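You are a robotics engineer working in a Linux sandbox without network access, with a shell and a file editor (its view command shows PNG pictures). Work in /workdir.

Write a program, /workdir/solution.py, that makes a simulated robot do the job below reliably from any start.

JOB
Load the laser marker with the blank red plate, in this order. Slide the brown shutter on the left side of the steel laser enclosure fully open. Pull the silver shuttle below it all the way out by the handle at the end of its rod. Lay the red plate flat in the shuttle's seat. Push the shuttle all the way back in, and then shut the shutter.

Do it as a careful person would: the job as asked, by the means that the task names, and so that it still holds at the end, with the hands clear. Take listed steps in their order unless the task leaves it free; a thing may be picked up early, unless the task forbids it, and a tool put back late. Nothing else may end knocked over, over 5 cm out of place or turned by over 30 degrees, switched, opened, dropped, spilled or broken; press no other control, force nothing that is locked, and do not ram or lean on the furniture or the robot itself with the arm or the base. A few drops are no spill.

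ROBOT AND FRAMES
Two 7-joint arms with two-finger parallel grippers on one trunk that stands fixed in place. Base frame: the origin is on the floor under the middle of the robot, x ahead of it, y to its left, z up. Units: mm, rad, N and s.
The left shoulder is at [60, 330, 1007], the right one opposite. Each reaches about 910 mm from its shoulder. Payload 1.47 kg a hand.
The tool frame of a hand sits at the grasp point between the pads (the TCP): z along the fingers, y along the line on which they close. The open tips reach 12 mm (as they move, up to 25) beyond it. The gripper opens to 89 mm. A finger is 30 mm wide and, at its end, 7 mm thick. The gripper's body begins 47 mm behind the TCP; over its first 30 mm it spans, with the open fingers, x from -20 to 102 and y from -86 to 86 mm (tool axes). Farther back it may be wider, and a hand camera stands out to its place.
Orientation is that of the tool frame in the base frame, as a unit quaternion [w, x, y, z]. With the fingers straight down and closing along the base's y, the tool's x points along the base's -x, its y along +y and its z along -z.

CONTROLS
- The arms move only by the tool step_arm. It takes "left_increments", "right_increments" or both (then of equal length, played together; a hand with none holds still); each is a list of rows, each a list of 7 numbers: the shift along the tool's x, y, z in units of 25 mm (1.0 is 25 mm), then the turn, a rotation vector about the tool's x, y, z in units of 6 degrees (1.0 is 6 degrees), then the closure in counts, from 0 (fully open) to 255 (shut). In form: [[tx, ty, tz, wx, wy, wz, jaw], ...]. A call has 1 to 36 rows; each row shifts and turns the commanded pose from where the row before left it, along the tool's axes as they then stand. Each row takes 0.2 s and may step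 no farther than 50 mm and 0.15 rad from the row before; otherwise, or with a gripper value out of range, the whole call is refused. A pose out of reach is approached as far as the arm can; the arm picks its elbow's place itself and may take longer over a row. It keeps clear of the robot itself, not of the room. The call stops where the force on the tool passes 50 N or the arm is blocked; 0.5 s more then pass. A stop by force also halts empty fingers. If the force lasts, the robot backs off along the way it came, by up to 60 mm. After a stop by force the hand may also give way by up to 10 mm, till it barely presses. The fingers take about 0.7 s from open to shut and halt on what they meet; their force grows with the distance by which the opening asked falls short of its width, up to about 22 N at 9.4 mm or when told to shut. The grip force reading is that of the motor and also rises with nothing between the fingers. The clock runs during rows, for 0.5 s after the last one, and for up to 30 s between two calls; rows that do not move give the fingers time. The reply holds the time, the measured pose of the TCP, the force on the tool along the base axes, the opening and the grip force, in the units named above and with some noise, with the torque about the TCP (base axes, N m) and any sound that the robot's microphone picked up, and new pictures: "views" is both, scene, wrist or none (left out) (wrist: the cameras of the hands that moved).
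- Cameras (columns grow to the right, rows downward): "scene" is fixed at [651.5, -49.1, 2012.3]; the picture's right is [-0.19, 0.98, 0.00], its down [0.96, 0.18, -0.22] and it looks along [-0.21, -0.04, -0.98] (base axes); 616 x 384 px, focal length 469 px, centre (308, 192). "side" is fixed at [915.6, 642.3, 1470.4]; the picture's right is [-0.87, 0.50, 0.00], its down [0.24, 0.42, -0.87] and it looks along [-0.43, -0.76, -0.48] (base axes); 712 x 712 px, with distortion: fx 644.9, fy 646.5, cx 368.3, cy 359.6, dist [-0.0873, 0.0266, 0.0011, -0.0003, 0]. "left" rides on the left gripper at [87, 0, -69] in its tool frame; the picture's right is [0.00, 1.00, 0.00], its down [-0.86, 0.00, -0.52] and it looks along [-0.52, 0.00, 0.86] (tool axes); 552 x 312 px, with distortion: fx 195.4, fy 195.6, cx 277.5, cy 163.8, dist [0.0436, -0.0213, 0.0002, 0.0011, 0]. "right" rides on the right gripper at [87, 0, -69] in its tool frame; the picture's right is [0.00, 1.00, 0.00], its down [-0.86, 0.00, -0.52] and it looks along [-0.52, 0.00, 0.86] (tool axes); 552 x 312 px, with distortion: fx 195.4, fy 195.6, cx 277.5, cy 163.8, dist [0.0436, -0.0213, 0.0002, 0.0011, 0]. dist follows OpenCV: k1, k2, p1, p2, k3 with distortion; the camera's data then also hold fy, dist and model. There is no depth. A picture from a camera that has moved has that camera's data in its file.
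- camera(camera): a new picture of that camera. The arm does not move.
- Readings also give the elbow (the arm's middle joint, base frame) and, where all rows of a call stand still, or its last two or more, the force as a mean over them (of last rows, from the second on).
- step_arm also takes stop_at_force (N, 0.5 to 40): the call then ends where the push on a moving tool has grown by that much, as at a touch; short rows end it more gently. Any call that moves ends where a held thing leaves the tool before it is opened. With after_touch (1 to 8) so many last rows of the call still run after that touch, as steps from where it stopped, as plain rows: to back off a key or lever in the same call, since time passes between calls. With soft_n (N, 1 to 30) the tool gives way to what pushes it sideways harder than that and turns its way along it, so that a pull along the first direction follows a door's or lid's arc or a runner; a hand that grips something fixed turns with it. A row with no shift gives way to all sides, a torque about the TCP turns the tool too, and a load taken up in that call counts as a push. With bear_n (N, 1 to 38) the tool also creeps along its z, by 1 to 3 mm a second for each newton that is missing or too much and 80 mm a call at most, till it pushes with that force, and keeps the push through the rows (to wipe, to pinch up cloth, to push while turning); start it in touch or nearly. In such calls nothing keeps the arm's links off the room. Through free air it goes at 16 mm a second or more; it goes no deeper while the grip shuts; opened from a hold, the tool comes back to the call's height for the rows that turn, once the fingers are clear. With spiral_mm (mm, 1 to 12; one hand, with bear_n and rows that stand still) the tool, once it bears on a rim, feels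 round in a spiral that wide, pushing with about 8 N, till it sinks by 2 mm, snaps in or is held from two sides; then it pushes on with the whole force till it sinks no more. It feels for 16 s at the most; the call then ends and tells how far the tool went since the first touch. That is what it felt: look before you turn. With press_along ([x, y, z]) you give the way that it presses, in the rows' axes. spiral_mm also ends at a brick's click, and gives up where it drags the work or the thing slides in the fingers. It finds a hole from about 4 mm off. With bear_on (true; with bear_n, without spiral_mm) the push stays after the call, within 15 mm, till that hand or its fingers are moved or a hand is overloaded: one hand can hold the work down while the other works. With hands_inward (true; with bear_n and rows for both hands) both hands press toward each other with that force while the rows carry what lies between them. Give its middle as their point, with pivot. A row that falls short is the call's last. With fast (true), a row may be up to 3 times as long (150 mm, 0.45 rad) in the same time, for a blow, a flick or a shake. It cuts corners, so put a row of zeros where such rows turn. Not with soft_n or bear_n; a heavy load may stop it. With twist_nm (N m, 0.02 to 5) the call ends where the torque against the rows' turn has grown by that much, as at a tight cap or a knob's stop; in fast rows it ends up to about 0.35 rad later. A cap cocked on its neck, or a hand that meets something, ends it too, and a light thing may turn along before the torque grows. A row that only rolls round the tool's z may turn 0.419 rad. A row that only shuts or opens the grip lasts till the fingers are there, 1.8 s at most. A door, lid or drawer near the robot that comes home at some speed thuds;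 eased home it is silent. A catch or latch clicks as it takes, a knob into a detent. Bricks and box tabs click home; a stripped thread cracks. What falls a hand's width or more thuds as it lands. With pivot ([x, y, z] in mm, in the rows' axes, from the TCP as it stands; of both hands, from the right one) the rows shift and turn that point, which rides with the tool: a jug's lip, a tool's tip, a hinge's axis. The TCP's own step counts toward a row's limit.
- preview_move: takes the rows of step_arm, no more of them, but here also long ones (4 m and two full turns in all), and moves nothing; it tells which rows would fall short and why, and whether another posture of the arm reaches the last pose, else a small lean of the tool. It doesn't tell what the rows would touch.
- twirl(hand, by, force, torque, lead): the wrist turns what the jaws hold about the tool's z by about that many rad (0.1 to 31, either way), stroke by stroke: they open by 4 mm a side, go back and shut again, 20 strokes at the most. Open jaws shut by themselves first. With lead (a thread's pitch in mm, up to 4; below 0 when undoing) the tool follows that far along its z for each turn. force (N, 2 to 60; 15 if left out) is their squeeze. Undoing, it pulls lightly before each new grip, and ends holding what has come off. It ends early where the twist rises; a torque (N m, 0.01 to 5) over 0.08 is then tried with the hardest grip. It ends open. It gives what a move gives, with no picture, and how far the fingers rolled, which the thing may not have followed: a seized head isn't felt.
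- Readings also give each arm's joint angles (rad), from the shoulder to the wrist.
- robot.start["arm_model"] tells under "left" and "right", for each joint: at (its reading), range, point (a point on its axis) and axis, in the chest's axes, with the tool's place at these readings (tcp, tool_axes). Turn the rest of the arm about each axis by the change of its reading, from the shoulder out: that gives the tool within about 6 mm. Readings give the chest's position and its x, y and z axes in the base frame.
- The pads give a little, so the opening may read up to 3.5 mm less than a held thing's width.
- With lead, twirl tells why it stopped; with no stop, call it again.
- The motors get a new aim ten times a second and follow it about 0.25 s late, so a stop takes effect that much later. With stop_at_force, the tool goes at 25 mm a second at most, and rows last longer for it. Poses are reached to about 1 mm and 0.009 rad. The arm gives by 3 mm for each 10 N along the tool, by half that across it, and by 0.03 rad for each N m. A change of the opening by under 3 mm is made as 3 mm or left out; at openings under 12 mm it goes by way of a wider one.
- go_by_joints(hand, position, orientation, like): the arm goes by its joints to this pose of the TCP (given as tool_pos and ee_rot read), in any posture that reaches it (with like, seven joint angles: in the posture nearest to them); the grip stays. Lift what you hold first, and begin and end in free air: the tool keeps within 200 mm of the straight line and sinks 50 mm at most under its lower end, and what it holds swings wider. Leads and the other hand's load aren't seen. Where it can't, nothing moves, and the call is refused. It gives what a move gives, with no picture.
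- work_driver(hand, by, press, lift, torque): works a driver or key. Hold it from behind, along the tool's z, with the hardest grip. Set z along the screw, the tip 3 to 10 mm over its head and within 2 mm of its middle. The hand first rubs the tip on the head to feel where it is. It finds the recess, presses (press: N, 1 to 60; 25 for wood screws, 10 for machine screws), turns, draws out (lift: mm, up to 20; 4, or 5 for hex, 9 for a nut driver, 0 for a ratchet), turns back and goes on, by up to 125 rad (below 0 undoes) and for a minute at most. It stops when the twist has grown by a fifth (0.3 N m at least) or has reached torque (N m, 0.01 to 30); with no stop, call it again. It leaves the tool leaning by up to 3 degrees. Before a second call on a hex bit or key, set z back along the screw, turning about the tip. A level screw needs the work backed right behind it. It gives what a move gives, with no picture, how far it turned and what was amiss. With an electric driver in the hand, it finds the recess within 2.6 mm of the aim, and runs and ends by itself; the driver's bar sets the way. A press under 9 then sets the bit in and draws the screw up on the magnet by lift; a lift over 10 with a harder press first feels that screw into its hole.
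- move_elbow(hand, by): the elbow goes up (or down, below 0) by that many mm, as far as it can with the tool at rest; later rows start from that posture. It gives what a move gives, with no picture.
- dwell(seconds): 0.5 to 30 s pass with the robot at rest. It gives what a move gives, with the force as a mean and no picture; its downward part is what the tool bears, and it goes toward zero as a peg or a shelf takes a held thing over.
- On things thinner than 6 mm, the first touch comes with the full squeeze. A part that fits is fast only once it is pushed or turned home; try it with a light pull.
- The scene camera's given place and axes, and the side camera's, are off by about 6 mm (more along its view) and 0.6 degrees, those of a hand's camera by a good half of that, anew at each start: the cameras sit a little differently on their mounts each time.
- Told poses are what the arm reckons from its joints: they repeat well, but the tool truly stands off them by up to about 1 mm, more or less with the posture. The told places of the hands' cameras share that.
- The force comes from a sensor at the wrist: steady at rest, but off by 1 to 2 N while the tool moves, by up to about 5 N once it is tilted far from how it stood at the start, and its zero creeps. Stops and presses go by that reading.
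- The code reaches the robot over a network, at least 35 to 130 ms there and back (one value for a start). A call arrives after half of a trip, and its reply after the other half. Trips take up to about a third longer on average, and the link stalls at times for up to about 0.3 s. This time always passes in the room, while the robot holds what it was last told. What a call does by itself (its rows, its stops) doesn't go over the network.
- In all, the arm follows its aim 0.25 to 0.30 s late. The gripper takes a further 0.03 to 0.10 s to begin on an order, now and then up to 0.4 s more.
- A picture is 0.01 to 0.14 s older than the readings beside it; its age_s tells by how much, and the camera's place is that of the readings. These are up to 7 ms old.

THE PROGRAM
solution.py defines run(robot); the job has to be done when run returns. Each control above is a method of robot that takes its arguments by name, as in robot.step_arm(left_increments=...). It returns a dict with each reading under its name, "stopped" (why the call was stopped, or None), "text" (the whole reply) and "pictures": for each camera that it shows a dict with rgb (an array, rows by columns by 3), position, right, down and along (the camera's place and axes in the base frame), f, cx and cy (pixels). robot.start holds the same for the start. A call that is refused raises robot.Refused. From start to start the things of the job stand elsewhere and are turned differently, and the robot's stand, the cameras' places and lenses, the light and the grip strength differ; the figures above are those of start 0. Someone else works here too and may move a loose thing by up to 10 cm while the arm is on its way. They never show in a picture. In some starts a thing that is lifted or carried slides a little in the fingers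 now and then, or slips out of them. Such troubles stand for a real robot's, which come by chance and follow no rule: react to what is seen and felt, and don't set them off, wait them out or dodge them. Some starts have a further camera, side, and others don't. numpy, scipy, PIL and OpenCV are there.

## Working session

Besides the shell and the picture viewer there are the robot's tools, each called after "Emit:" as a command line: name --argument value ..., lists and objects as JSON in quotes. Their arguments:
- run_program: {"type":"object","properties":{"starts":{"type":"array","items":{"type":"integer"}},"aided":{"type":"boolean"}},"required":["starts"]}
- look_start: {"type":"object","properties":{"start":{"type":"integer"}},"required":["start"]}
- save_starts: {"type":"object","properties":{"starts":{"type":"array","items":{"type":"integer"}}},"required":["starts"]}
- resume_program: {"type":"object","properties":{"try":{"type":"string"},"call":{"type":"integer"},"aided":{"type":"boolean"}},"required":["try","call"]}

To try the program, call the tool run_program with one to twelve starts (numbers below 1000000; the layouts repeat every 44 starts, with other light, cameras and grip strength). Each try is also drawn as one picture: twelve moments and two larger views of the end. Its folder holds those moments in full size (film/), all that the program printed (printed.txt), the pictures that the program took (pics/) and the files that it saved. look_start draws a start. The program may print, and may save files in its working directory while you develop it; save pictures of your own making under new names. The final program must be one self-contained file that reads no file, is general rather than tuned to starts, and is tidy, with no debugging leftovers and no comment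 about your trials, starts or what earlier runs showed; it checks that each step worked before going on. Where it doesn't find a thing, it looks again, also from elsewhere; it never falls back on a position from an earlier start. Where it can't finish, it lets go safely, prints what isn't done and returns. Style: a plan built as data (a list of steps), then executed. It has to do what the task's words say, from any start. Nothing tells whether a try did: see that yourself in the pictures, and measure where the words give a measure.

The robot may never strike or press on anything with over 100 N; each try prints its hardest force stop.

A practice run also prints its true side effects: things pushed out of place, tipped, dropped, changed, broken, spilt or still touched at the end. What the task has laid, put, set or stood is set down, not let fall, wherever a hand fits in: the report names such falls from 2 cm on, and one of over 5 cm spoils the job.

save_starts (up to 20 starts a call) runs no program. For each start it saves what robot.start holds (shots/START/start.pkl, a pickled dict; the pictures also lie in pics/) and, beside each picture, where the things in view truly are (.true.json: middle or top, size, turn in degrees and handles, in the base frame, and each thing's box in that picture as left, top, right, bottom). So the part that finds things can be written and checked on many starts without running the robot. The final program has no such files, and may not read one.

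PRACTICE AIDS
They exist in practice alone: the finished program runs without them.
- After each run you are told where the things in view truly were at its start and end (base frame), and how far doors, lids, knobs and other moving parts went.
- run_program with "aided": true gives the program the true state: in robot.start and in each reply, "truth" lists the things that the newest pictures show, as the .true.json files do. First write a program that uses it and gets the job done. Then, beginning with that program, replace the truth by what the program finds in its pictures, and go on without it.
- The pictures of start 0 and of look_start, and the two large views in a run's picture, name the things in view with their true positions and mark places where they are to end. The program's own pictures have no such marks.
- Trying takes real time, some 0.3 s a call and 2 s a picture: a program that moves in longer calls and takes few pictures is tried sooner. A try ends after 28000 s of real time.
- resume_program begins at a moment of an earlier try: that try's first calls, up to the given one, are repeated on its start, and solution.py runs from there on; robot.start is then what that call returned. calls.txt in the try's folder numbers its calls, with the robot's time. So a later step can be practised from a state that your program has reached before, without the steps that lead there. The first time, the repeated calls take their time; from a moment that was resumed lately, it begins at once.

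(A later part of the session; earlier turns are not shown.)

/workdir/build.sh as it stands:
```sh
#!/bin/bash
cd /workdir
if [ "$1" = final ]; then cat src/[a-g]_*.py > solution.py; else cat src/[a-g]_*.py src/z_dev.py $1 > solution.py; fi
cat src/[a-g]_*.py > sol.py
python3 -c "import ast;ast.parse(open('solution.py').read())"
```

```bash
cd /workdir && cat src/f_plate.py
```

```text
# ---------------------------------------------------------------- finding the plates

BENCH = (-440, 300, -100, 640)
SEARCH = [(-60, 200, TABLE), (-60, 420, TABLE), (0, 20, TABLE), (150, 250, TABLE), (-260, 100, TABLE)]
ON_TABLE = pose(UP * (TABLE + PLATE[2]))
LEVEL = [10, 10, 4, 0.004, 0.004, 0.2]
FREE = [10, 10, 6, 0.1, 0.1, 0.2]


def patch_on_table(view, mask, camera, within=BENCH):
    return coloured_patch(view, mask, inverse(ON_TABLE) @ camera, 640.0, 2.0, within)


def whole_plate(patch):
    """The pose of a patch on the table if it has a plate's size, else None."""
    if patch is None:
        return None
    box, lacking = box_round(patch)
    return ON_TABLE @ box if np.abs(lacking).max() < 10 else None


def note_blue_plate(cell, view, camera):
    found = whole_plate(patch_on_table(view, view.is_blue(), camera, (-130, 280, 90, 635)))
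    if found is not None:
        cell.blue_plate = found


def rests_on_table(plate):
    return abs(plate[2, 3] - ON_TABLE[2, 3]) < 12 and plate[2, 2] > 0.995


def locate_plate(view, camera, patch, expected):
    """The pose of the plate that casts a red patch, be it flat on the table or not; None if it is unclear."""
    box, lacking = box_round(patch)
    slack = [(-gap / 2, gap / 2) if gap > 8 else (0,) for gap in lacking]
    guesses = [ON_TABLE @ box @ pose([x, y, 0]) for x, y in itertools.product(*slack)]
    tries = [(guess, LEVEL, 2) for guess in [expected] * (expected is not None) + guesses if rests_on_table(guess)]
    tries += [(ON_TABLE @ T, FREE, 4) for T in poses_from_corners(patch, inverse(ON_TABLE) @ camera)]
    tries += [(expected, FREE, 3)] * (expected is not None)
    fits = []
    for guess, spread, sides in tries:
        plate, support = fit_plate(view, camera, guess, spread, sides)
        if plate is not None and apply(plate, CORNERS)[:, 2].min() > TABLE - 10:
            fits.append((support + 5 * (spread is LEVEL), plate))
    if not fits:
        return None
    plate = max(fits, key=lambda fit: fit[0])[1]
    sight = camera[:3, 2] / camera[2, 2]
    if rests_on_table(plate):
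        return pose(plate[:3, 3] + sight * (ON_TABLE - plate)[2, 3], UP * bearing(plate[:, 0]))
    return shifted(plate, sight * max(TABLE + 1 - apply(plate, CORNERS)[:, 2].min(), 0))


def see_plate(cell, arm, expected=None):
    """Look for the red plate from where the hand is. Notes its pose, or else a hint if some of it shows."""
    view, camera = arm.look()
    note_blue_plate(cell, view, camera)
    patch = patch_on_table(view, view.is_red(), camera)
    cell.plate = None
    if patch is not None:
        cell.plate_hint = np.r_[patch.mean(axis=0), TABLE]
        cell.plate = locate_plate(view, camera, patch, expected)


def viewpoints(cell, target):
    """Arms and tool poses from which a hand's camera has a clear view of a point, the nearest first."""
    options = []
    for arm in cell.arms:
        outward = unit((target - arm.shoulder()) * [1, 1, 0])
        poses = [tool_pose(target, lean * outward - UP, side) @ pose(back) for lean in (0, 0.35, 0.8)
                 for back in ((-15, 0, -120), (40, 0, -130), (-15, 0, -200)) for side in COMPASS]
        q, room = arm.assess(poses, opening=OPEN)
        for T, posture in zip(np.array(poses)[room > 20], q[room > 20]):
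            sight_line = np.linspace(apply(T, CAMERA), target, 12)[:8]
            cost = np.abs(posture - arm.read("joint angles")).max() + 4 * (1 + T[2, 2]) + (T[2, 3] - TABLE) / 200
            options.append((cost + 3 * (cell.distance(sight_line).min() < 20) + (arm is not cell.worker), arm, T))
    return [option[1:] for option in sorted(options, key=lambda option: option[0])]


def examine(cell, target, side=None):
    """Look for the plate at a point with a hand's camera, from another side than the given one."""
    for arm, T in viewpoints(cell, target):
        if side is None or T[:3, 0] @ side < 0.5:
            make_way_for(arm)
            arm.travel(T)
            arm.grip(OPEN)
            see_plate(cell, arm)
            return T[:3, 0]
    return None


def find_plate(cell):
    """Find the red plate: near where it was last seen, with the fixed cameras, or by searching the bench."""
    for name in cell.fixed_cameras() if cell.plate_hint is None else []:
        view = cell.look(name)
        camera = inverse(cell.station) @ view.pose
        if cell.blue_plate is None:
            note_blue_plate(cell, view, camera)
        patch = patch_on_table(view, view.is_red(), camera)
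        rough = whole_plate(patch)
        if rough is not None and cell.distance(apply(rough, Outline.rectangle(PLATE - 20).points + UP)).min() > 0:
            cell.plate = rough
            return
        if patch is not None:
            cell.plate_hint = np.r_[patch.mean(axis=0), TABLE]
    for target in [cell.plate_hint] * (cell.plate_hint is not None) + SEARCH:
        side = None
        for _ in range(3):
            cell.plate_hint = None
            side = examine(cell, np.array(target, float), side)
            if cell.plate is not None:
                return
            if cell.plate_hint is None:
                break
            target = cell.plate_hint
    cell.plate_hint = None
    raise Failure("the red plate is not in sight")


# ---------------------------------------------------------------- handling the plate

NEAR = 8.0
RAKE = 60.0
SLANT = 0.7
HANDY_SPOT = np.array([-110.0, 200.0, TABLE])
LOADING_GRIPS = [(end, 0, offset) for end in (1, -1) for offset in (22, 32)]
RELAY_GRIPS = [(end, lean, offset) for end in (1, -1) for lean in (0, -10, 10, -20, 20, 30, 40, 50)
               for offset in (0, -18, 18, -32, 32, 44, 55) if offset < 50 or lean <= 0]


def seen_from_end(plate, end):
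    return plate if end > 0 else plate @ pose(rotvec=UP * np.pi)


def pinch_pose(plate, grip):
    """The tool pose that pinches a plate across its width, with the fingertips level with its underside.

    A grip is the end that the camera is at, the degrees by which the fingers lean toward that end,
    and how far toward it they touch. If one long edge lies a little higher, the hand stays level with the lower.
    """
    end, lean, offset = grip
    roll = np.clip(np.arctan2(plate[2, 1], plate[2, 2]), -0.35, 0.35)
    plate = plate @ pose(rotvec=(-roll, 0, 0)) @ pose(-UP * PLATE[1] / 2 * abs(np.sin(roll)))
    T = tool_pose((0, 0, 0), (np.sin(np.radians(lean)), 0, -np.cos(np.radians(lean))), (1, 0, 0))
    lowest = apply(T, [-FINGER_HALF * np.sign(lean), 0, tip_length(PLATE[1])])
    return seen_from_end(plate, end) @ shifted(T, [offset, 0, -PLATE[2]] - lowest)


def hover(arm, T):
    """The pose from which the hand comes down to one at the table, or to one at the shuttle."""
    if T[2, 3] > SEAT[2] + 10:
        return shifted(T, 17 * UP + 8 * AHEAD)
    return shifted(T, 38 * UP + 16 * unit((arm.shoulder() - T[:3, 3]) * [1, 1, 0]))


def effort(arm, poses, opening, shuttle=None):
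    """How awkward it is to work at each pose; infinite where it cannot be done, or was tried too often."""
    poses = np.array(poses)
    lifts = 4 * (poses[:, 2, 3] < TABLE + 40) if opening else np.full(len(poses), NEAR)
    q, room = arm.assess([shifted(T, UP * lift) for T, lift in zip(poses, lifts)], opening, None, shuttle)
    tries = sum((np.abs((poses - T)[:, :3] * [40, 40, 40, 1]).max(axis=(1, 2)) < 7 for T in arm.tried), 0)
    cost = (40 * np.maximum(0.9 - q[:, 3], 0) + 30 * np.maximum(np.abs(q[:, 6]) - 2.4, 0)
            + 8 * np.abs(q[:, 4]) + 10 * tries + np.where((room > 4) & (tries < 2), 0, np.inf))
    fit = np.flatnonzero(np.isfinite(cost))
    if len(fit):
        cost[fit] += np.maximum(40 - arm.room(q[fit], NO_HAND, shuttle), 0)
        room = arm.assess([hover(arm, T) for T in poses[fit]], opening, None, shuttle)[1]
        cost[fit] += np.where(room > 10, np.maximum(30 - room, 0), np.inf)
    return cost


def loading_effort(cell, plates):
    """For each plate pose and each loading grip, the effort to take it once the shuttle is out."""
    poses = [pinch_pose(plate, grip) for plate in plates for grip in LOADING_GRIPS]
    cost = effort(cell.worker, poses, PINCH_OPENING, shuttle=SHUTTLE_TRAVEL)
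    cost += [4 * (1 - T[:3, 0] @ heading(np.pi / 2 + SLANT)) for T in poses]
    return cost.reshape(len(plates), -1) + [0.3 * grip[2] for grip in LOADING_GRIPS]


def plate_is_in_reach(cell):
    return cell.plate is not None and np.isfinite(loading_effort(cell, [cell.plate]).min())


def relay_pinches(cell):
    """The ways in which either arm can pinch the plate where it lies, the easiest first."""
    options = []
    for arm in cell.arms:
        cost = effort(arm, [pinch_pose(cell.plate, grip) for grip in RELAY_GRIPS], PINCH_OPENING)
        options += [(c + abs(grip[1]) + 0.3 * abs(grip[2]) + 8 * (arm is not cell.worker), arm, grip)
                    for c, grip in zip(cost, RELAY_GRIPS) if np.isfinite(c)]
    return [option[1:] for option in sorted(options, key=lambda option: option[0])]


def lowering_pose(spot, held):
    """The tool pose that lays a held plate on a spot, or brings it as low as the table lets the hand go."""
    T, hand = spot @ inverse(held), hand_spheres(PLATE[1])
    return shifted(T, UP * max(TABLE - (apply(T, hand[:, :3])[:, 2] - hand[:, 3]).min(), 0))


def handover_spot(cell, arm, held, start):
    """Where an arm can set the plate down, if possible so that the working hand can load it; None if nowhere."""
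    spots = [pose((x, y, TABLE + PLATE[2]), UP * np.radians(yaw))
             for x in range(-180, 61, 40) for y in range(170, 411, 40) for yaw in range(0, 360, 30)]
    rim = Outline.rectangle(PLATE + 40, 15, 0).points + UP * 6
    spots = [spot for spot, room in zip(spots, cell.distance(np.array([apply(spot, rim) for spot in spots])))
             if room.min() > 4]
    over_spot = inverse(ON_TABLE) @ lowering_pose(ON_TABLE, held)
    cost = effort(arm, [spot @ over_spot for spot in spots], PINCH_OPENING)
    spots, cost = [spot for spot, c in zip(spots, cost) if np.isfinite(c)], cost[np.isfinite(cost)]
    if not spots:
        return None
    cost += 2 * np.minimum(loading_effort(cell, spots).min(axis=1), 500)
    cost += [0.03 * np.linalg.norm((spot - start)[:3, 3]) + 4 * abs(rotvec_of(inverse(start) @ spot)[2])
             + 0.08 * np.linalg.norm(spot[:3, 3] - HANDY_SPOT) for spot in spots]
    return spots[np.argmin(cost)]


def come_down_on(cell, arm, work_pose):
    """Bring the hand just above work_pose(plate), correcting it by sight on the way. Gives that pose."""
    goal = work_pose(cell.plate)
    arm.tried.append(goal)
    cell.shuttle_jogged |= cell.plate[1, 3] < MAT_BORDER + PLATE[1]
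    make_way_for(arm)
    arm.travel(hover(arm, goal))
    for looks in range(4):
        expected, cell.plate_hint = cell.plate, cell.plate[:3, 3]
        see_plate(cell, arm, expected)
        if cell.plate is None:
            raise Failure("the plate is not where it was")
        cell.plate = seen_from_end(cell.plate, cell.plate[:3, 0] @ expected[:3, 0])
        goal, before = work_pose(cell.plate), goal
        moved = np.linalg.norm((goal - before)[:3, 3])
        if moved > 40 or arm.assess([shifted(goal, UP * NEAR)], arm.opening)[1][0] < 3:
            break
        if moved > 8:
            arm.travel(hover(arm, goal))
        arm.move(shifted(goal, UP * NEAR), stop_at_force=6)
        if looks and moved < 2 + 2 * looks:
            return goal
    raise Failure(f"the plate lies {moved:.0f} mm from where it was expected")


def pick_plate(cell, arm, grip):
    arm.grip(PINCH_OPENING)
    goal = come_down_on(cell, arm, lambda plate: pinch_pose(plate, grip))
    growth = (tip_length(PLATE[1]) - tip_length(PINCH_OPENING)) * -goal[2, 2]
    touched = arm.feel(shifted(goal, -UP * (growth + 10)), 2)
    if (arm.tool() - goal)[2, 3] > 2:
        raise Failure("a finger landed on something")
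    arm.move(shifted(arm.aimed(), UP * (growth - 0.8 if touched else growth + 3)))
    plate, cell.plate = cell.plate, None
    if abs(arm.grip(0) - PLATE[1]) > 5:
        raise Failure("the fingers missed the plate")
    arm.held = inverse(arm.aimed()) @ seen_from_end(plate, grip[0])
    arm.move(shifted(goal, UP * NEAR), pace=3, stop_at_force=12)
    arm.withdraw([(hover(arm, goal) - arm.aimed())[:3, 3]] + [14 * UP + 80 * way for way in COMPASS])
    see_held_plate(arm)


def see_held_plate(arm):
    """Measure how the plate sits in the fingers."""
    view, camera = arm.look()
    camera = inverse(arm.tool()) @ camera
    patch = coloured_patch(view, view.is_red(), inverse(arm.held) @ camera, 200.0, 1.0)
    if patch is not None:
        slid = pose([box_round(patch)[0][0, 3], 0, 0])
        for guess in [slid] + poses_from_corners(patch, inverse(arm.held) @ camera):
            held = fit_plate(view, camera, arm.held @ guess, FREE, 3)[0]
            if held is not None:
                arm.held = seen_from_end(held, held[:3, 0] @ arm.held[:3, 0])
                return True
    return False


def set_down(arm, goal, opening):
    """Lower the held plate from just above its place until something bears it, and let go."""
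    arm.feel(shifted(goal, -UP * 5), 2, pace=0.8)
    if (arm.tool() - goal)[2, 3] > 3:
        arm.feel(shifted(goal, -UP * 2), 6, pace=0.8)
    arm.cell.plate_hint = (arm.tool() @ arm.held)[:3, 3]
    arm.grip(opening)
    arm.move(shifted(arm.aimed(), UP * NEAR), pace=4)


def put_plate_aside(cell):
    """If a hand holds the plate, set it down on the table within the working hand's reach."""
    arm = cell.holder()
    if arm is None:
        return
    spot = handover_spot(cell, arm, arm.held, arm.tool() @ arm.held)
    if spot is None:
        let_go(cell)
        return
    arm.travel(hover(arm, lowering_pose(spot, arm.held)))
    see_held_plate(arm)
    goal = lowering_pose(spot, arm.held)
    arm.move(shifted(goal, UP * NEAR), stop_at_force=8)
    set_down(arm, goal, PINCH_OPENING)
    arm.move(hover(arm, goal))
    see_plate(cell, arm, spot)


def let_go(cell):
    """If a hand holds the plate, lower it onto whatever is below, and open."""
    arm = cell.holder()
    if arm is not None:
        arm.feel(shifted(arm.aimed(), UP * (TABLE - arm.aimed()[2, 3])), 3, pace=3)
        set_down(arm, arm.aimed(), PINCH_OPENING)


# ---------------------------------------------------------------- sliding the plate

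def fingertip_pose(point, lean, toward):
    """The pose with the lowest edge of the shut fingertips at a point, the fingers leaning toward a bearing."""
    T = tool_pose((0, 0, 0), heading(toward) * np.sin(lean) - UP * np.cos(lean), heading(toward))
    return shifted(T, point - apply(T, [-FINGER_HALF * (lean > 0), 0, tip_length(0)]))


def rake_pose(plate, stroke):
    """The pose with the shut fingertips just outside an edge of the plate.

    A stroke is the edge's quarter, where along it the fingers are, their lean, and which way they lean.
    """
    quarter, offset, lean, toward = stroke
    edge = plate @ pose(rotvec=UP * quarter * np.pi / 2)
    outside = (10 if lean else 10 + FINGER_HALF) * heading(bearing(edge[:, 0]))
    return fingertip_pose(apply(edge, [PLATE[quarter % 2] / 2, offset, -PLATE[2]]) + outside, lean, toward)


def best_rake(cell, least_gain):
    """The arm, stroke and shift that bring the plate nearest to the handy spot; or None."""
    middle = apply(cell.plate, Outline.rectangle(PLATE - 16).points)
    to_go = HANDY_SPOT - cell.plate[:3, 3]
    slides = []
    for quarter, length in itertools.product(range(4), (RAKE, RAKE / 2)):
        normal = heading(bearing((cell.plate @ pose(rotvec=UP * quarter * np.pi / 2))[:, 0]))
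        shift = -length * normal
        gain = np.linalg.norm(to_go) - np.linalg.norm(to_go - shift)
        if gain > least_gain and (cell.distance(middle + shift) < 1).sum() <= (cell.distance(middle) < 1).sum():
            slides.append((gain, quarter, normal, shift))
    for _, quarter, normal, shift in sorted(slides, key=lambda slide: -slide[0]):
        options = []
        for arm in cell.arms:
            outward = unit((cell.plate[:3, 3] - arm.shoulder()) * [1, 1, 0])
            ways = [normal, normal + outward] if normal @ outward > 0.2 else [normal, -normal, outward]
            strokes = [(quarter, offset, np.radians(lean), bearing(way))
                       for offset in ((-42, -30, -15, 0, 15, 30, 42) if quarter % 2 else (-15, 0, 15))
                       for lean in (0, 15, 30, 40, 47, 54, 60) for way in ways]
            poses = [rake_pose(cell.plate, stroke) for stroke in strokes]
            cost = sum(effort(arm, [shifted(T, share * shift) for T in poses], 0) for share in (0, 0.5, 1)) / 2
            options += [(c + np.degrees(s[2]) + 0.5 * abs(s[1]) + 10 * (arm is cell.worker), arm, s)
                        for c, s in zip(cost, strokes) if np.isfinite(c)]
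        if options:
            return (*min(options, key=lambda option: option[0])[1:], shift)
    return None


def slide_plate(cell, arm, start_pose, end_pose):
    """Set the shut fingertips down at start_pose(plate), and draw them to end_pose(plate), bearing down lightly."""
    arm.grip(0)
    start = come_down_on(cell, arm, start_pose)
    end, cell.plate = end_pose(cell.plate), None
    touched = arm.feel(shifted(start, -UP * 8), 2)
    end = shifted(end, UP * (arm.aimed() - end)[2, 3])
    bearing_down = dict(bear_n=4, press_along=(-arm.aim[2, :3]).tolist()) if touched else {}
    arm.follow(arm.line(end, 3) + [cell.station @ end] * 2, stop_at_force=10, **bearing_down)
    arm.aim = arm.told()
    lowest = arm.aimed()
    arm.move(shifted(lowest, 16 * UP + 2 * unit((start - end)[:3, 3] * [1, 1, 0])), pace=6, stop_at_force=10)
    arm.move(hover(arm, lowest))


def rake_plate(cell, arm, stroke, shift):
    slide_plate(cell, arm, lambda plate: rake_pose(plate, stroke),
                lambda plate: shifted(rake_pose(plate, stroke), shift))
    see_plate(cell, arm)


def bring_plate_near(cell):
    """Unless the working hand can get at the plate where it lies, move it toward where it can."""
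    put_plate_aside(cell)
    if cell.plate is None:
        find_plate(cell)
    if plate_is_in_reach(cell) or lies_on_tray(cell):
        return
    for arm, grip in relay_pinches(cell)[:6]:
        start = seen_from_end(cell.plate, grip[0])
        spot = handover_spot(cell, arm, inverse(pinch_pose(cell.plate, grip)) @ start, start)
        if spot is not None and np.isfinite(loading_effort(cell, [spot]).min()):
            pick_plate(cell, arm, grip)
            put_plate_aside(cell)
            return
    rake = best_rake(cell, 5)
    if rake is None and cell.shuttle > 0 and not lies_on_shuttle(cell):
        slide_shuttle(cell, 0.0)
        return
    rake = rake or best_rake(cell, -RAKE / 2 * (cell.plate[1, 3] > MAT_BORDER))
    if rake is None:
        cell.plate_hint, cell.plate = cell.plate[:3, 3], None
        raise Failure("no hand can get at the plate")
    rake_plate(cell, *rake)


# ---------------------------------------------------------------- laying the plate in the seat

# Offsets and turns from the seat: low over the mat, up, at a slant past the handle, along the rod, and straight.
# A plate that slips then has little way to fall, and does not lodge alongside the rail.
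WAY_IN = [((-115, 185, -22), SLANT), ((-95, 153, 17), SLANT), ((-3, 86, 17), SLANT), ((0, 36, 15), SLANT / 2),
          ((0, 12, 13), 0), ((0, 0, 7), 0)]


def lies_on_shuttle(cell):
    return cell.shuttle == SHUTTLE_TRAVEL and cell.plate[2, 3] > SEAT[2] - 10


def lies_on_tray(cell):
    """Whether the plate lies about level, with its middle over the seat or its rim."""
    return (lies_on_shuttle(cell) and cell.plate[2, 2] > 0.98
            and (np.abs(cell.plate[:2, 3] - SEAT[:2]) < SEAT_SIZE[::-1] / 2).all())


def lies_in_seat(cell):
    """A plate that rides on the seat's rim both juts out over it and stands higher."""
    if cell.plate is None or cell.seat is None:
        return False
    corners = apply(inverse(cell.seat) @ cell.plate, CORNERS)
    jut, height = (np.abs(corners[:, :2]) - SEAT_SIZE / 2).max(), corners[:, 2].max()
    return bool(jut < 0.8 and jut + height < 1.2 and height > -3)


def seat_poses(cell, way):
    """The tool poses that take the held plate along a way into the seat."""
    arm = cell.worker
    plates = [shifted(cell.seat @ pose(rotvec=UP * turn), offset) for offset, turn in way]
    poses = [leaned(arm, [plate @ inverse(arm.held)], [plate[:3, 3]])[0] for plate in plates]
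    if arm.assess([shifted(T, 5 * UP) for T in poses], PLATE[1], arm.held)[1].min() < 0:
        raise Failure("the plate sits too awkwardly in the fingers")
    return poses


def lay_plate(cell, way):
    arm = cell.worker
    arm.travel(seat_poses(cell, way)[0])
    see_held_plate(arm)
    arm.run_through(paced([arm.aim, *cell.station @ seat_poses(cell, way)[:-1]], 10))
    for looks in range(4):
        see_held_plate(arm)
        goal = seat_poses(cell, way[-1:])[0]
        if looks and np.linalg.norm((goal - arm.tool())[:2, 3]) < 0.7:
            break
        arm.move(goal @ inverse(arm.tool()) @ arm.aimed(), pace=4, stop_at_force=5)
    set_down(arm, shifted(arm.aimed(), -UP * way[-1][0][2]), 61)


def nudge_plate(cell):
    """Draw a plate that lies on the tray toward its place in the seat, with the fingertips on its face."""
    short = cell.plate[1, 3] - cell.seat[1, 3]
    offset = 0 if short > 30 else 22 + np.clip(-short, 0, 18)
    target = shifted(cell.seat, AHEAD * max(22 - offset, 0))

    def press_pose(plate):
        plate = seen_from_end(plate, plate[1, 0])
        point = apply(plate, [offset, 0, 0])
        return leaned(cell.worker, [fingertip_pose(point, 0, bearing(plate[:, 0]))], [point])[0]

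    def end_pose(plate):
        return press_pose(shifted(target, 1.5 * unit((target - plate)[:3, 3] * [1, 1, 0])))

    slide_plate(cell, cell.worker, press_pose, end_pose)


def see_plate_in_seat(cell):
    view, camera = view_seat(cell)
    patch = patch_on_table(view, view.is_red(), camera)
    cell.plate = fit_plate(view, camera, cell.seat, FREE, 3)[0]
    if cell.plate is None and patch is not None:
        cell.plate = locate_plate(view, camera, patch, None)


def load_plate(cell):
    bring_plate_near(cell)
    if cell.plate is None or not (lies_on_tray(cell) or plate_is_in_reach(cell)):
        return
    if cell.shuttle != SHUTTLE_TRAVEL or cell.shuttle_jogged:
        slide_shuttle(cell, SHUTTLE_TRAVEL)
    if lies_on_tray(cell):
        nudge_plate(cell)
    else:
        way = WAY_IN[-2:] if lies_on_shuttle(cell) else WAY_IN
        pick_plate(cell, cell.worker, LOADING_GRIPS[np.argmin(loading_effort(cell, [cell.plate])[0])])
        lay_plate(cell, way)
    see_plate_in_seat(cell)
```

Emit:
run_program --starts '[8825,8826,8829,8831,8833,8834,8835,8836]'

```text
start 8825: the program ran to its end; ended at 209 s after 104 calls; force stops 0; side effects: none; picture: runs/033_start8825/film.png
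truly, at the start (base frame, mm): laser shutter middle [614.0, -431.0, 999.0], slid to -0.0 (shut 0.0, open 100.0); marking shuttle middle [611.0, -484.0, 948.0], slid to 0.0 (shut 0.0, open 150.0); blank plate middle [654.0, -189.0, 901.0], turned 95.0 degrees; blank plate middle [708.0, 90.0, 901.0], turned -90.0 degrees; electric screwdriver middle [875.0, -119.0, 1102.0], turned -90.0 degrees
truly, at the end (base frame, mm): laser shutter middle [614.0, -431.0, 999.0], slid to -0.0 (shut 0.0, open 100.0); marking shuttle middle [611.0, -484.0, 948.0], slid to -0.0 (shut 0.0, open 150.0); blank plate middle [611.0, -520.0, 955.0], turned 91.0 degrees
truly, parts that move: laser shutter slides from 0 (shut) to 100 (open) mm: -0 at the start, -0 to 100 on the way, -0 at the end; marking shuttle slides from 0 (shut) to 150 (open) mm: 0 at the start, 0 to 150 on the way, -0 at the end
find the laser marker
have the red plate within reach
slide the shutter fully open
pull the shuttle all the way out
lay the red plate flat in the seat
push the shuttle all the way in
shut the shutter
take the hands clear
The laser marker is loaded.

start 8826: the program ran to its end; ended at 240 s after 116 calls; force stops 0; side effects: none; picture: runs/033_start8826/film.png
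truly, at the start (base frame, mm): laser shutter middle [564.0, -381.0, 999.0], slid to -0.0 (shut 0.0, open 100.0); marking shuttle middle [561.0, -434.0, 948.0], slid to 0.0 (shut 0.0, open 150.0); blank plate middle [591.0, 143.0, 901.0], turned -65.0 degrees; electric screwdriver middle [825.0, -69.0, 1102.0], turned -90.0 degrees; blank plate middle [560.0, 276.0, 901.0], turned -90.0 degrees
truly, at the end (base frame, mm): laser shutter middle [564.0, -381.0, 999.0], slid to -0.0 (shut 0.0, open 100.0); marking shuttle middle [561.0, -434.0, 948.0], slid to -0.0 (shut 0.0, open 150.0); blank plate middle [561.0, -470.0, 955.0], turned -90.0 degrees
truly, parts that move: laser shutter slides from 0 (shut) to 100 (open) mm: -0 at the start, -0 to 100 on the way, -0 at the end; marking shuttle slides from 0 (shut) to 150 (open) mm: 0 at the start, 0 to 150 on the way, -0 at the end
find the laser marker
have the red plate within reach
slide the shutter fully open
pull the shuttle all the way out
lay the red plate flat in the seat
push the shuttle all the way in
shut the shutter
take the hands clear
The laser marker is loaded.

start 8829: the program ran to its end; ended at 267 s after 133 calls; force stops 0; side effects: none; picture: runs/033_start8829/film.png
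truly, at the start (base frame, mm): laser shutter middle [614.0, -331.0, 999.0], slid to -0.0 (shut 0.0, open 100.0); marking shuttle middle [611.0, -384.0, 948.0], slid to 0.0 (shut 0.0, open 150.0); blank plate middle [563.0, -65.0, 901.0], turned 85.0 degrees
truly, at the end (base frame, mm): laser shutter middle [614.0, -331.0, 999.0], slid to -0.0 (shut 0.0, open 100.0); marking shuttle middle [611.0, -384.0, 948.0], slid to -0.0 (shut 0.0, open 150.0); blank plate middle [611.0, -420.0, 955.0], turned 90.0 degrees
truly, parts that move: laser shutter slides from 0 (shut) to 100 (open) mm: -0 at the start, -0 to 100 on the way, -0 at the end; marking shuttle slides from 0 (shut) to 150 (open) mm: 0 at the start, 0 to 150 on the way, -0 at the end
find the laser marker
have the red plate within reach
slide the shutter fully open
pull the shuttle all the way out
lay the red plate flat in the seat
  the plate left the fingers
push the shuttle all the way in
shut the shutter
take the hands clear
The laser marker is loaded.

start 8831: the program ran to its end; ended at 217 s after 112 calls; force stops 0; side effects: none; picture: runs/033_start8831/film.png
truly, at the start (base frame, mm): laser shutter middle [564.0, -381.0, 999.0], slid to -0.0 (shut 0.0, open 100.0); marking shuttle middle [561.0, -434.0, 948.0], slid to 0.0 (shut 0.0, open 150.0); blank plate middle [483.0, -171.0, 901.0], turned 176.0 degrees; blank plate middle [560.0, 62.0, 901.0], turned -90.0 degrees
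truly, at the end (base frame, mm): laser shutter middle [564.0, -381.0, 999.0], slid to -0.0 (shut 0.0, open 100.0); marking shuttle middle [561.0, -434.0, 948.0], slid to -0.0 (shut 0.0, open 150.0); blank plate middle [561.0, -469.0, 955.0], turned 90.0 degrees
truly, parts that move: laser shutter slides from 0 (shut) to 100 (open) mm: -0 at the start, -0 to 100 on the way, -0 at the end; marking shuttle slides from 0 (shut) to 150 (open) mm: 0 at the start, 0 to 150 on the way, -0 at the end
find the laser marker
have the red plate within reach
slide the shutter fully open
pull the shuttle all the way out
lay the red plate flat in the seat
  the plate left the fingers
push the shuttle all the way in
shut the shutter
take the hands clear
The laser marker is loaded.

start 8833: the program ran to its end; ended at 248 s after 119 calls; force stops 0; side effects: none; picture: runs/033_start8833/film.png
truly, at the start (base frame, mm): laser shutter middle [564.0, -381.0, 999.0], slid to -0.0 (shut 0.0, open 100.0); marking shuttle middle [561.0, -434.0, 948.0], slid to 0.0 (shut 0.0, open 150.0); blank plate middle [711.0, -64.0, 901.0], turned 109.0 degrees; blank plate middle [560.0, 14.0, 901.0], turned -90.0 degrees
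truly, at the end (base frame, mm): laser shutter middle [564.0, -381.0, 999.0], slid to -0.0 (shut 0.0, open 100.0); marking shuttle middle [561.0, -434.0, 948.0], slid to -0.0 (shut 0.0, open 150.0); blank plate middle [561.0, -470.0, 955.0], turned 90.0 degrees
truly, parts that move: laser shutter slides from 0 (shut) to 100 (open) mm: -0 at the start, -0 to 100 on the way, -0 at the end; marking shuttle slides from 0 (shut) to 150 (open) mm: 0 at the start, 0 to 150 on the way, -0 at the end
find the laser marker
have the red plate within reach
slide the shutter fully open
pull the shuttle all the way out
lay the red plate flat in the seat
push the shuttle all the way in
shut the shutter
take the hands clear
The laser marker is loaded.

start 8834: the program ran to its end; ended at 208 s after 98 calls; force stops 0; side effects: none; picture: runs/033_start8834/film.png
truly, at the start (base frame, mm): laser shutter middle [714.0, -331.0, 999.0], slid to -0.0 (shut 0.0, open 100.0); marking shuttle middle [711.0, -384.0, 948.0], slid to 0.0 (shut 0.0, open 150.0); blank plate middle [651.0, -29.0, 901.0], turned -140.0 degrees; blank plate middle [603.0, 190.0, 901.0], turned -90.0 degrees
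truly, at the end (base frame, mm): laser shutter middle [714.0, -331.0, 999.0], slid to -0.0 (shut 0.0, open 100.0); marking shuttle middle [711.0, -384.0, 948.0], slid to 0.0 (shut 0.0, open 150.0); blank plate middle [710.0, -420.0, 955.0], turned 90.0 degrees
truly, parts that move: laser shutter slides from 0 (shut) to 100 (open) mm: -0 at the start, -0 to 99.8 on the way, -0 at the end; marking shuttle slides from 0 (shut) to 150 (open) mm: 0 at the start, 0 to 150 on the way, 0 at the end
find the laser marker
have the red plate within reach
slide the shutter fully open
pull the shuttle all the way out
lay the red plate flat in the seat
push the shuttle all the way in
shut the shutter
take the hands clear
The laser marker is loaded.

start 8835: the program ran to its end; ended at 270 s after 138 calls; force stops 0; side effects: none; picture: runs/033_start8835/film.png
truly, at the start (base frame, mm): laser shutter middle [614.0, -331.0, 999.0], slid to -0.0 (shut 0.0, open 100.0); marking shuttle middle [611.0, -384.0, 948.0], slid to 0.0 (shut 0.0, open 150.0); blank plate middle [618.0, 133.0, 901.0], turned -116.0 degrees; electric screwdriver middle [875.0, -19.0, 1102.0], turned -90.0 degrees; blank plate middle [714.0, 190.0, 901.0], turned -90.0 degrees
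truly, at the end (base frame, mm): laser shutter middle [614.0, -331.0, 999.0], slid to -0.0 (shut 0.0, open 100.0); marking shuttle middle [611.0, -384.0, 948.0], slid to -0.0 (shut 0.0, open 150.0); blank plate middle [612.0, -420.0, 955.0], turned 90.0 degrees
truly, parts that move: laser shutter slides from 0 (shut) to 100 (open) mm: -0 at the start, -0 to 100 on the way, -0 at the end; marking shuttle slides from 0 (shut) to 150 (open) mm: 0 at the start, 0 to 150 on the way, -0 at the end
find the laser marker
have the red plate within reach
slide the shutter fully open
pull the shuttle all the way out
lay the red plate flat in the seat
  the plate left the fingers
  the plate left the fingers
push the shuttle all the way in
shut the shutter
take the hands clear
The laser marker is loaded.

start 8836: the program ran to its end; ended at 217 s after 113 calls; force stops 0; side effects: none; picture: runs/033_start8836/film.png
truly, at the start (base frame, mm): laser shutter middle [664.0, -381.0, 999.0], slid to -0.0 (shut 0.0, open 100.0); marking shuttle middle [661.0, -434.0, 948.0], slid to 0.0 (shut 0.0, open 150.0); blank plate middle [680.0, -61.0, 901.0], turned 5.0 degrees; blank plate middle [660.0, 179.0, 901.0], turned -90.0 degrees
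truly, at the end (base frame, mm): laser shutter middle [664.0, -381.0, 999.0], slid to -0.0 (shut 0.0, open 100.0); marking shuttle middle [661.0, -434.0, 948.0], slid to -0.0 (shut 0.0, open 150.0); blank plate middle [661.0, -470.0, 955.0], turned -90.0 degrees
truly, parts that move: laser shutter slides from 0 (shut) to 100 (open) mm: -0 at the start, -0 to 100 on the way, -0 at the end; marking shuttle slides from 0 (shut) to 150 (open) mm: 0 at the start, 0 to 150 on the way, -0 at the end
find the laser marker
have the red plate within reach
slide the shutter fully open
pull the shuttle all the way out
lay the red plate flat in the seat
push the shuttle all the way in
shut the shutter
take the hands clear
The laser marker is loaded.
```

```bash
cd /workdir && grep -c thud runs/033_*/log.txt; grep -h thud runs/033_*/log.txt | cut -c1-260; grep -h "slide_to_stop" runs/033_start8834/log.txt runs/033_start8825/log.txt| cut -c1-220; cat runs/033_start8835/printed.txt
```

```text
runs/033_start8825/log.txt:0
runs/033_start8826/log.txt:1
runs/033_start8829/log.txt:0
runs/033_start8831/log.txt:1
runs/033_start8833/log.txt:0
runs/033_start8834/log.txt:0
runs/033_start8835/log.txt:0
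runs/033_start8836/log.txt:0
226.8 r feel<slide_to_stop<slide_shutter 35 [ -14.4  -61.  1027.3] q [ 0.57 -0.14 -0.2   2.6  -1.99  1.29  0.94] F [-3.3  1.9 -1. ] w 22.1 room 9/80 stopped in row 20 (right hand): the force on the tool changed by as much as ['heard: thud']
202.9 r feel<slide_to_stop<slide_shutter 35 [ -14.1  -60.3 1026.4] q [ 0.52 -0.14 -0.15  2.6  -1.98  1.29  0.95] F [-0.7  0.3  0. ] w 22.0 room 9/79 stopped in row 21 (right hand): the force on the tool changed by as much as ['heard: thud']
47.6 r feel<slide_to_stop<slide_shutter 10 [ -12.8  -61.5 1114.9] q [ 0.69  0.19 -0.39  1.98 -1.85  1.07  0.68] F [ 2.5 -2.9 -3.8] w 22.0 room 2/101  
53.9 r feel<slide_to_stop<slide_shutter 35 [ -12.9  -61.4 1126.9] q [ 0.68  0.17 -0.38  1.96 -1.84  1.06  0.64] F [ 3.  -3.5 -1.5] w 22.0 room -4/102 stopped in row 28 (right hand): the force on the tool changed by as mu
74.5 r feel<slide_to_stop<slide_shuttle 16 [  0.7 136.9 985.9] q [ 0.49  0.81 -0.21  0.84 -0.01  1.42 -1.22] F [ 8.1 -1.3  2.3] w 23.7 room 40/130  
80.2 r feel<slide_to_stop<slide_shuttle 35 [  0.7 151.5 986.2] q [ 0.49  0.86 -0.2   0.75 -0.01  1.47 -1.2 ] F [8.4 2.2 1.3] w 23.7 room 53/127 stopped in row 25 (right hand): the force on the tool changed by as much as 
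160.8 r feel<slide_to_stop<slide_shuttle 16 [  0.9  13.3 985.6] q [ 0.37  0.6  -0.25  1.2   0.    1.25 -1.41] F [10.   0.8 -0.2] w 23.7 room -0/45  
166.6 r feel<slide_to_stop<slide_shuttle 35 [  1.    1.4 985.6] q [ 0.35  0.6  -0.24  1.21  0.01  1.25 -1.43] F [6.4 0.5 1.3] w 23.2 room 0/38 stopped in row 26 (right hand): the force on the tool changed by as much as [
188.8 r feel<slide_to_stop<slide_shutter 10 [ -13.9  -61.  1036.3] q [ 0.65  0.32 -0.33  2.02 -1.9   1.12  0.85] F [-2.2 -3.1 -0.5] w 22.0 room 10/85  
194.0 r feel<slide_to_stop<slide_shutter 35 [ -13.7  -61.2 1026.7] q [ 0.64  0.34 -0.33  2.02 -1.9   1.13  0.88] F [ 0.4 -2.6 -0.3] w 22.0 room 9/80 stopped in row 23 (right hand): the force on the tool changed by as muc
80.2 r feel<slide_to_stop<slide_shutter 10 [ -14.4  -61.3 1115.4] q [ 0.46 -0.22 -0.29  2.4  -2.07  1.05  0.73] F [-0.2  0.6 -4. ] w 22.0 room 0/103  
85.3 r feel<slide_to_stop<slide_shutter 35 [ -14.2  -61.3 1127.6] q [ 0.45 -0.24 -0.29  2.39 -2.05  1.03  0.69] F [ 0.3  0.4 -8.1] w 22.0 room -4/103 stopped in row 22 (right hand): the force on the tool changed by as mu
104.8 r feel<slide_to_stop<slide_shuttle 16 [  0.1 141.7 984.9] q [ 0.32  0.34 -0.04  1.54 -0.11  1.29 -1.26] F [-1.19 -1.6   1.3 ] w 21.6 room 44/148  
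110.0 r feel<slide_to_stop<slide_shuttle 35 [  0.  152.1 984.8] q [ 0.33  0.36 -0.03  1.52 -0.11  1.3  -1.24] F [ 0.6 -0.4  0.5] w 21.6 room 54/155 stopped in row 23 (right hand): the force on the tool changed by as much
167.7 r feel<slide_to_stop<slide_shuttle 16 [  0.5  13.  984.6] q [ 0.37  0.28 -0.37  1.66 -0.02  1.22 -1.55] F [1.8  1.41 0.4 ] w 21.6 room 1/57  
173.4 r feel<slide_to_stop<slide_shuttle 35 [  0.5   2.  984.5] q [ 0.35  0.28 -0.37  1.66 -0.01  1.22 -1.57] F [1.3 1.1 0.2] w 21.6 room 0/49 stopped in row 25 (right hand): the force on the tool changed by as much as [
191.7 r feel<slide_to_stop<slide_shutter 10 [ -13.9  -60.5 1036.9] q [ 0.66 -0.06 -0.48  2.46 -2.14  1.15  0.96] F [-0.4  1.1  0.5] w 22.0 room 9/85  
196.4 r feel<slide_to_stop<slide_shutter 35 [ -14.1  -60.5 1027.3] q [ 0.66 -0.03 -0.48  2.46 -2.14  1.16  0.99] F [-0.7  0.2  1.1] w 22.0 room 9/80 stopped in row 20 (right hand): the force on the tool changed by as muc
find the laser marker
have the red plate within reach
slide the shutter fully open
pull the shuttle all the way out
lay the red plate flat in the seat
  the plate left the fingers
  the plate left the fingers
push the shuttle all the way in
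shut the shutter
take the hands clear
The laser marker is loaded.
```

```bash
cd /workdir && ./build.sh final && wc -l solution.py && grep -n "open(\|pickle\|truth\|print(" solution.py; grep -n "#" solution.py | grep -v "# -----" ; python3 -m pyflakes solution.py 2>&1 | head; awk 'length>120' solution.py | wc -l; md5sum solution.py; cat src/b_view.py
```

```text
1554 solution.py
1522:        print(f"  {trouble}")
1544:    print("Not done:", "; ".join(step.name for step in steps))
1550:        print(step.name)
1554:    print("The laser marker is loaded.")
30:# Parts of the table top as (x from, x to, y from, y to).
35:# Borders of the green covering as (x, y, x, y), with the green on their left.
40:# What stands in the way, as (x from, x to, y from, y to, z from, z to).
42:    (-440, 900, -900, 1200, 800, TABLE),    # table
43:    (-210, 202, -400, -97, 900, 1152),      # enclosure
44:    (-190, 240, -305, -155, 1150, 1398),    # laser head
45:    (-102, -62, -100, -80, 900, 1150),      # shutter guides, the far one with its cable
47:    (-80, 80, -100, -84, 1135, 1170),       # shutter catch
48:    (-14, 14, -100, 86, 900, 940),          # shuttle rail and its foot
50:    (-68, -62, 1, 31, 900, 952),            # light barriers beside the rail
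54:    (252, 276, 210, 234, 900, 1080),        # screwdriver and its stand
57:    (292, 900, -900, 1200, 900, 1080),      # the back of the bench
60:    (-240, -132, 393, 590, 900, 912),       # blue nest and its sensors
63:    (-175, 300, 640, 1200, 900, 976),       # feed box
1413:# Offsets and turns from the seat: low over the mat, up, at a slant past the handle, along the rod, and straight.
1414:# A plate that slips then has little way to fall, and does not lodge alongside the rail.
python3.13: No module named pyflakes
0
dc4ade6b9e751edc6fa36c14a9a913f1  solution.py
# ---------------------------------------------------------------- pictures

class View:
    """One picture, with its camera's lens and its told pose in the base frame."""

    def __init__(self, picture):
        self.rgb = cv2.GaussianBlur(np.asarray(picture["rgb"], np.float32), (0, 0), 0.7)
        self.pose = pose(picture["position"])
        axes = np.stack([picture["right"], picture["down"], picture["along"]], axis=1)
        self.pose[:3, :3] = Rotation.from_matrix(axes).as_matrix()
        self.focal = np.array([picture["f"], picture.get("fy") or picture["f"]])
        self.centre = np.array([picture["cx"], picture["cy"]])
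        self.dist = np.zeros(5) if picture.get("dist") is None else np.asarray(picture["dist"], float)
        self.screens = np.zeros((0, 4))

    def pixels(self, points):
        """Where points in the camera's frame show; far outside the picture if they cannot."""
        depth = np.maximum(points[..., 2], 1e-3)
        x, y = points[..., 0] / depth, points[..., 1] / depth
        k1, k2, p1, p2, k3 = self.dist
        r = np.minimum(x * x + y * y, 3.0)
        gain = 1 + k1 * r + k2 * r ** 2 + k3 * r ** 3
        bent = np.stack([x * gain + 2 * p1 * x * y + p2 * (r + 2 * x * x),
                         y * gain + 2 * p2 * x * y + p1 * (r + 2 * y * y)], axis=-1)
        return np.where(r[..., None] < 3.0, self.centre + self.focal * bent, -100.0)

    def sample(self, image, points):
        """The image's values at points in the camera's frame, NaN outside the picture."""
        at = self.pixels(points)
        return map_coordinates(image, [at[..., 1], at[..., 0]], order=1, cval=np.nan)

    def shows(self, points):
        """Which points in the camera's frame lie in the picture and behind none of the spheres in `screens`."""
        at = self.pixels(points)
        inside = ((at > 4) & (at < np.array(self.rgb.shape[1::-1]) - 5)).all(axis=1)
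        centres, radii = self.screens[:, :3], self.screens[:, 3]
        nearest = np.clip(points @ centres.T / (points * points).sum(axis=1)[:, None], 0, 1)
        return inside & (np.linalg.norm(nearest[..., None] * points[:, None] - centres, axis=2) > radii).all(axis=1)

    def from_above(self, image, camera, centre, half, step):
        """The image as laid on a level square around centre; rows run along y, columns along x."""
        ticks = np.arange(-half, half + step / 2, step)
        x, y = np.meshgrid(ticks, ticks)
        points = np.stack([x, y, np.zeros_like(x)], axis=-1) + centre
        return self.sample(image, apply(inverse(camera), points))

    def green_over_red(self):
        return self.rgb[..., 1] - self.rgb[..., 0]

    def is_green(self):
        r, g, b = np.moveaxis(self.rgb, -1, 0)
        return ((g - r > 0.22 * g + 6) & (g > 0.93 * b)).astype(np.float32)

    def is_red(self):
        r, g, b = np.moveaxis(self.rgb, -1, 0)
        return ((r - g > 0.42 * r + 6) & (r - b > 0.35 * r) & (g - b < 0.2 * (r - g))).astype(np.float32)

    def is_blue(self):
        r, g, b = np.moveaxis(self.rgb, -1, 0)
        return ((b - r > 0.35 * b + 6) & (b - g > 0.22 * b)).astype(np.float32)


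def rough_station(views):
    """The station's pose in the base frame from the pattern of its green covering, and a score."""
    step, half = 8.0, 1400.0
    layers = np.array([v.from_above(v.is_green(), v.pose, UP * TABLE, half, step) for v in views])
    seen = np.nan_to_num(1.3 * np.fmax.reduce(layers) - 0.3).astype(np.float32)
    ticks = np.arange(-100, 101) * step
    x, y = np.meshgrid(ticks, ticks)
    pattern = np.zeros(x.shape, np.float32)
    for parts, weight in ((GREEN_PARTS, 1.0), (BARE_PARTS, -2.0)):
        for x0, x1, y0, y1 in parts:
            pattern[(x >= x0) & (x < x1) & (y >= y0) & (y < y1)] = weight
    pattern *= 1 + 2 * ((np.abs(x) < 300) & (np.abs(y) < 100))
    seen = np.pad(seen, 100)

    def match(yaw):
        spin = cv2.getRotationMatrix2D((100, 100), -np.degrees(yaw), 1)
        scores = cv2.matchTemplate(seen, cv2.warpAffine(pattern, spin, x.shape), cv2.TM_CCORR)
        _, best, _, at = cv2.minMaxLoc(scores)
        return best, yaw, np.array(at) * step - half

    yaw = max(map(match, np.radians(np.arange(0, 360, 4))), key=lambda m: m[0])[1]
    best, yaw, at = max(map(match, yaw + np.radians(np.arange(-4, 4.1, 0.5))), key=lambda m: m[0])
    return pose([*at, 0], UP * yaw), best / (pattern[pattern > 0].sum() - 0.3 * pattern[pattern < 0].sum())


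class Outline:
    """Points along straight borders on a level plane, each with its border's direction."""

    def __init__(self, borders, height, spacing):
        points, along = [], []
        for x0, y0, x1, y1 in borders:
            a, b = np.array([x0, y0, height]), np.array([x1, y1, height])
            count = int(np.linalg.norm(b - a) / spacing) + 1
            points.append(np.linspace(a, b, count))
            along.append(np.tile(unit(b - a), (count, 1)))
        self.points, self.along = np.vstack(points), np.vstack(along)

    @classmethod
    def rectangle(cls, size, spacing=2.0, corner=5.0):
        a, b = size[0] / 2, size[1] / 2
        return cls([(corner - a, -b, a - corner, -b), (a, corner - b, a, b - corner),
                    (a - corner, b, corner - a, b), (-a, b - corner, -a, corner - b)], 0.0, spacing)

    def keep(self, which):
        self.points, self.along = self.points[which], self.along[which]

    def trace(self, view, image, in_camera, span, least):
        """Near each point, find where the image rises most to the border's left.

        Gives the indices of the points with a rise of at least `least` a pixel, and the rays there.
        """
        left = np.cross(UP, self.along)
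        offsets = np.linspace(-span, span, 49)
        probes = apply(in_camera, self.points[:, None] + offsets[:, None] * left[:, None])
        at = view.pixels(probes)
        pitch = np.linalg.norm(np.diff(at, axis=1), axis=-1) + 1e-9
        rise = np.diff(view.sample(image, probes), axis=1) / pitch
        inside = np.isfinite(rise).all(axis=1)
        rise = np.nan_to_num(rise)
        peak = rise.argmax(axis=1)[:, None]
        top = np.take_along_axis(rise, peak, axis=1)
        near = np.abs(np.arange(rise.shape[1]) - peak) * pitch < 2.5
        weight = np.maximum(rise - 0.5 * top, 0) * near + 1e-9
        found = (weight * (offsets[1:] + offsets[:-1]) / 2).sum(axis=1) / weight.sum(axis=1)
        good = np.flatnonzero(inside & (top[:, 0] > least) & (np.abs(found) < 0.9 * span))
        return good, unit(apply(in_camera, self.points[good] + found[good, None] * left[good]))

    def misses(self, view, in_camera, good, rays):
        """By how many pixels the rays miss their borders."""
        normals = unit(np.cross(apply(in_camera, self.points[good]), self.along[good] @ in_camera[:3, :3].T))
        return (normals * rays).sum(axis=1) * view.focal[0]


def fit_outline(outline, sights, place, spread, spans, least):
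    """Fit parameters so that an outline lies on the borders seen in several pictures.

    sights are pairs of a view and an image; place(parameters, view) is the outline's pose in that
    camera; spread is how far each parameter is expected to be from zero. Gives the parameters and,
    for each picture, which of the outline's points were confirmed.
    """
    spread = np.asarray(spread, float)
    x = np.zeros(len(spread))
    for span in spans:
        traces = [outline.trace(view, image, place(x, view), span, least) for view, image in sights]

        def misses(x):
            return [outline.misses(view, place(x, view), *trace) for (view, _), trace in zip(sights, traces)]

        def cost(x):
            scale = 0.12 * span
            soft = [np.sign(m) * scale * np.sqrt(np.log1p((m / scale) ** 2)) for m in misses(x)]
            return np.concatenate(soft + [x / spread])

        x = least_squares(cost, x, x_scale=spread, max_nfev=25).x
    confirmed = np.zeros((len(sights), len(outline.points)), bool)
    for row, (good, _), miss in zip(confirmed, traces, misses(x)):
        row[good] = np.abs(miss) < 1.0
    return x, confirmed


def coloured_patch(view, mask, camera, half, step, within=None):
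    """The points of a mask's largest patch as laid on the plane z = 0, or None if it is too small.

    Pieces that a pair of fingers could hide from each other count as one patch.
    """
    laid = np.nan_to_num(view.from_above(mask, camera, np.zeros(3), half, step)) > 0.5
    if within is not None:
        ticks = np.arange(laid.shape[0]) * step - half
        laid &= ((ticks > within[0]) & (ticks < within[1])) & ((ticks > within[2]) & (ticks < within[3]))[:, None]
    reach = np.ones((int(50 / step) | 1,) * 2, np.uint8)
    count, labels = cv2.connectedComponents(cv2.dilate(laid.astype(np.uint8), reach))
    areas = np.bincount(labels[laid], minlength=count) * step ** 2
    if areas.max() < 0.2 * PLATE[0] * PLATE[1]:
        return None
    return (np.argwhere(laid & (labels == areas.argmax()))[:, ::-1] * step - half).astype(np.float32)


def box_round(patch):
    """The pose of the smallest rectangle round a patch, and by how much it is smaller than a plate."""
    centre, size, angle = cv2.minAreaRect(patch)
    yaw = np.radians(angle + 90 * (size[0] < size[1]))
    return pose([*centre, 0], UP * yaw), PLATE[:2] - np.sort(size)[::-1]


def poses_from_corners(patch, camera):
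    """The poses, at any height and tilt, in which a plate would cast this patch on the plane z = 0."""
    hull = cv2.convexHull(patch)
    shapes = (cv2.approxPolyDP(hull, share * cv2.arcLength(hull, True), True) for share in (0.02, 0.04, 0.06))
    corners = next((shape[:, 0] for shape in shapes if len(shape) == 4), None)
    if corners is None:
        return []
    rays = apply(inverse(camera), np.c_[corners, np.zeros(4)])
    found = []
    for first in (0, 1):
        seen = np.roll(rays[:, :2] / rays[:, 2:], first, axis=0)
        _, turns, shifts, misses = cv2.solvePnPGeneric(CORNERS, seen, np.eye(3), None, flags=cv2.SOLVEPNP_IPPE)
        found += [(float(miss[0]), camera @ pose(shift[:, 0], turn[:, 0]))
                  for turn, shift, miss in zip(turns, shifts, misses)]
    return [T for miss, T in sorted(found, key=lambda option: option[0]) if miss < 0.03 and T[2, 2] > 0.1]


def fit_plate(view, camera, guess, spread, sides=2):
    """The red plate's pose near a guess, and how many points of its edges bear it out; None, 0 if too few do.

    A plate's frame lies in the middle of its top face, with x along its length.
    """
    outline = Outline.rectangle(PLATE)
    in_camera = inverse(camera) @ guess
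    eye = inverse(in_camera)[:3, 3]
    flank_shows = ((eye - outline.points) * np.cross(UP, outline.along)).sum(axis=1) < 0
    outline.points[flank_shows, 2] -= PLATE[2]
    outline.keep(view.shows(apply(in_camera, outline.points)))
    if len(outline.points) < 30:
        return None, 0
    x, confirmed = fit_outline(outline, [(view, -view.green_over_red())],
                               lambda x, _: in_camera @ pose(x[:3], x[3:]), spread, (9, 5, 3, 3), 3.0)
    found = np.array([confirmed[0, outline.along @ way > 0.9].sum() >= 6 for way in COMPASS[::2]])
    if confirmed.mean() < 0.6 or found.sum() < sides or not (found[0::2].any() and found[1::2].any()):
        return None, 0
    plate = guess @ pose(x[:3], x[3:])
    round_it = apply(inverse(camera) @ plate, Outline.rectangle(PLATE + 14).points)
    return (plate, confirmed.sum()) if np.nansum(view.sample(view.is_red(), round_it)) < 3 else (None, 0)
```

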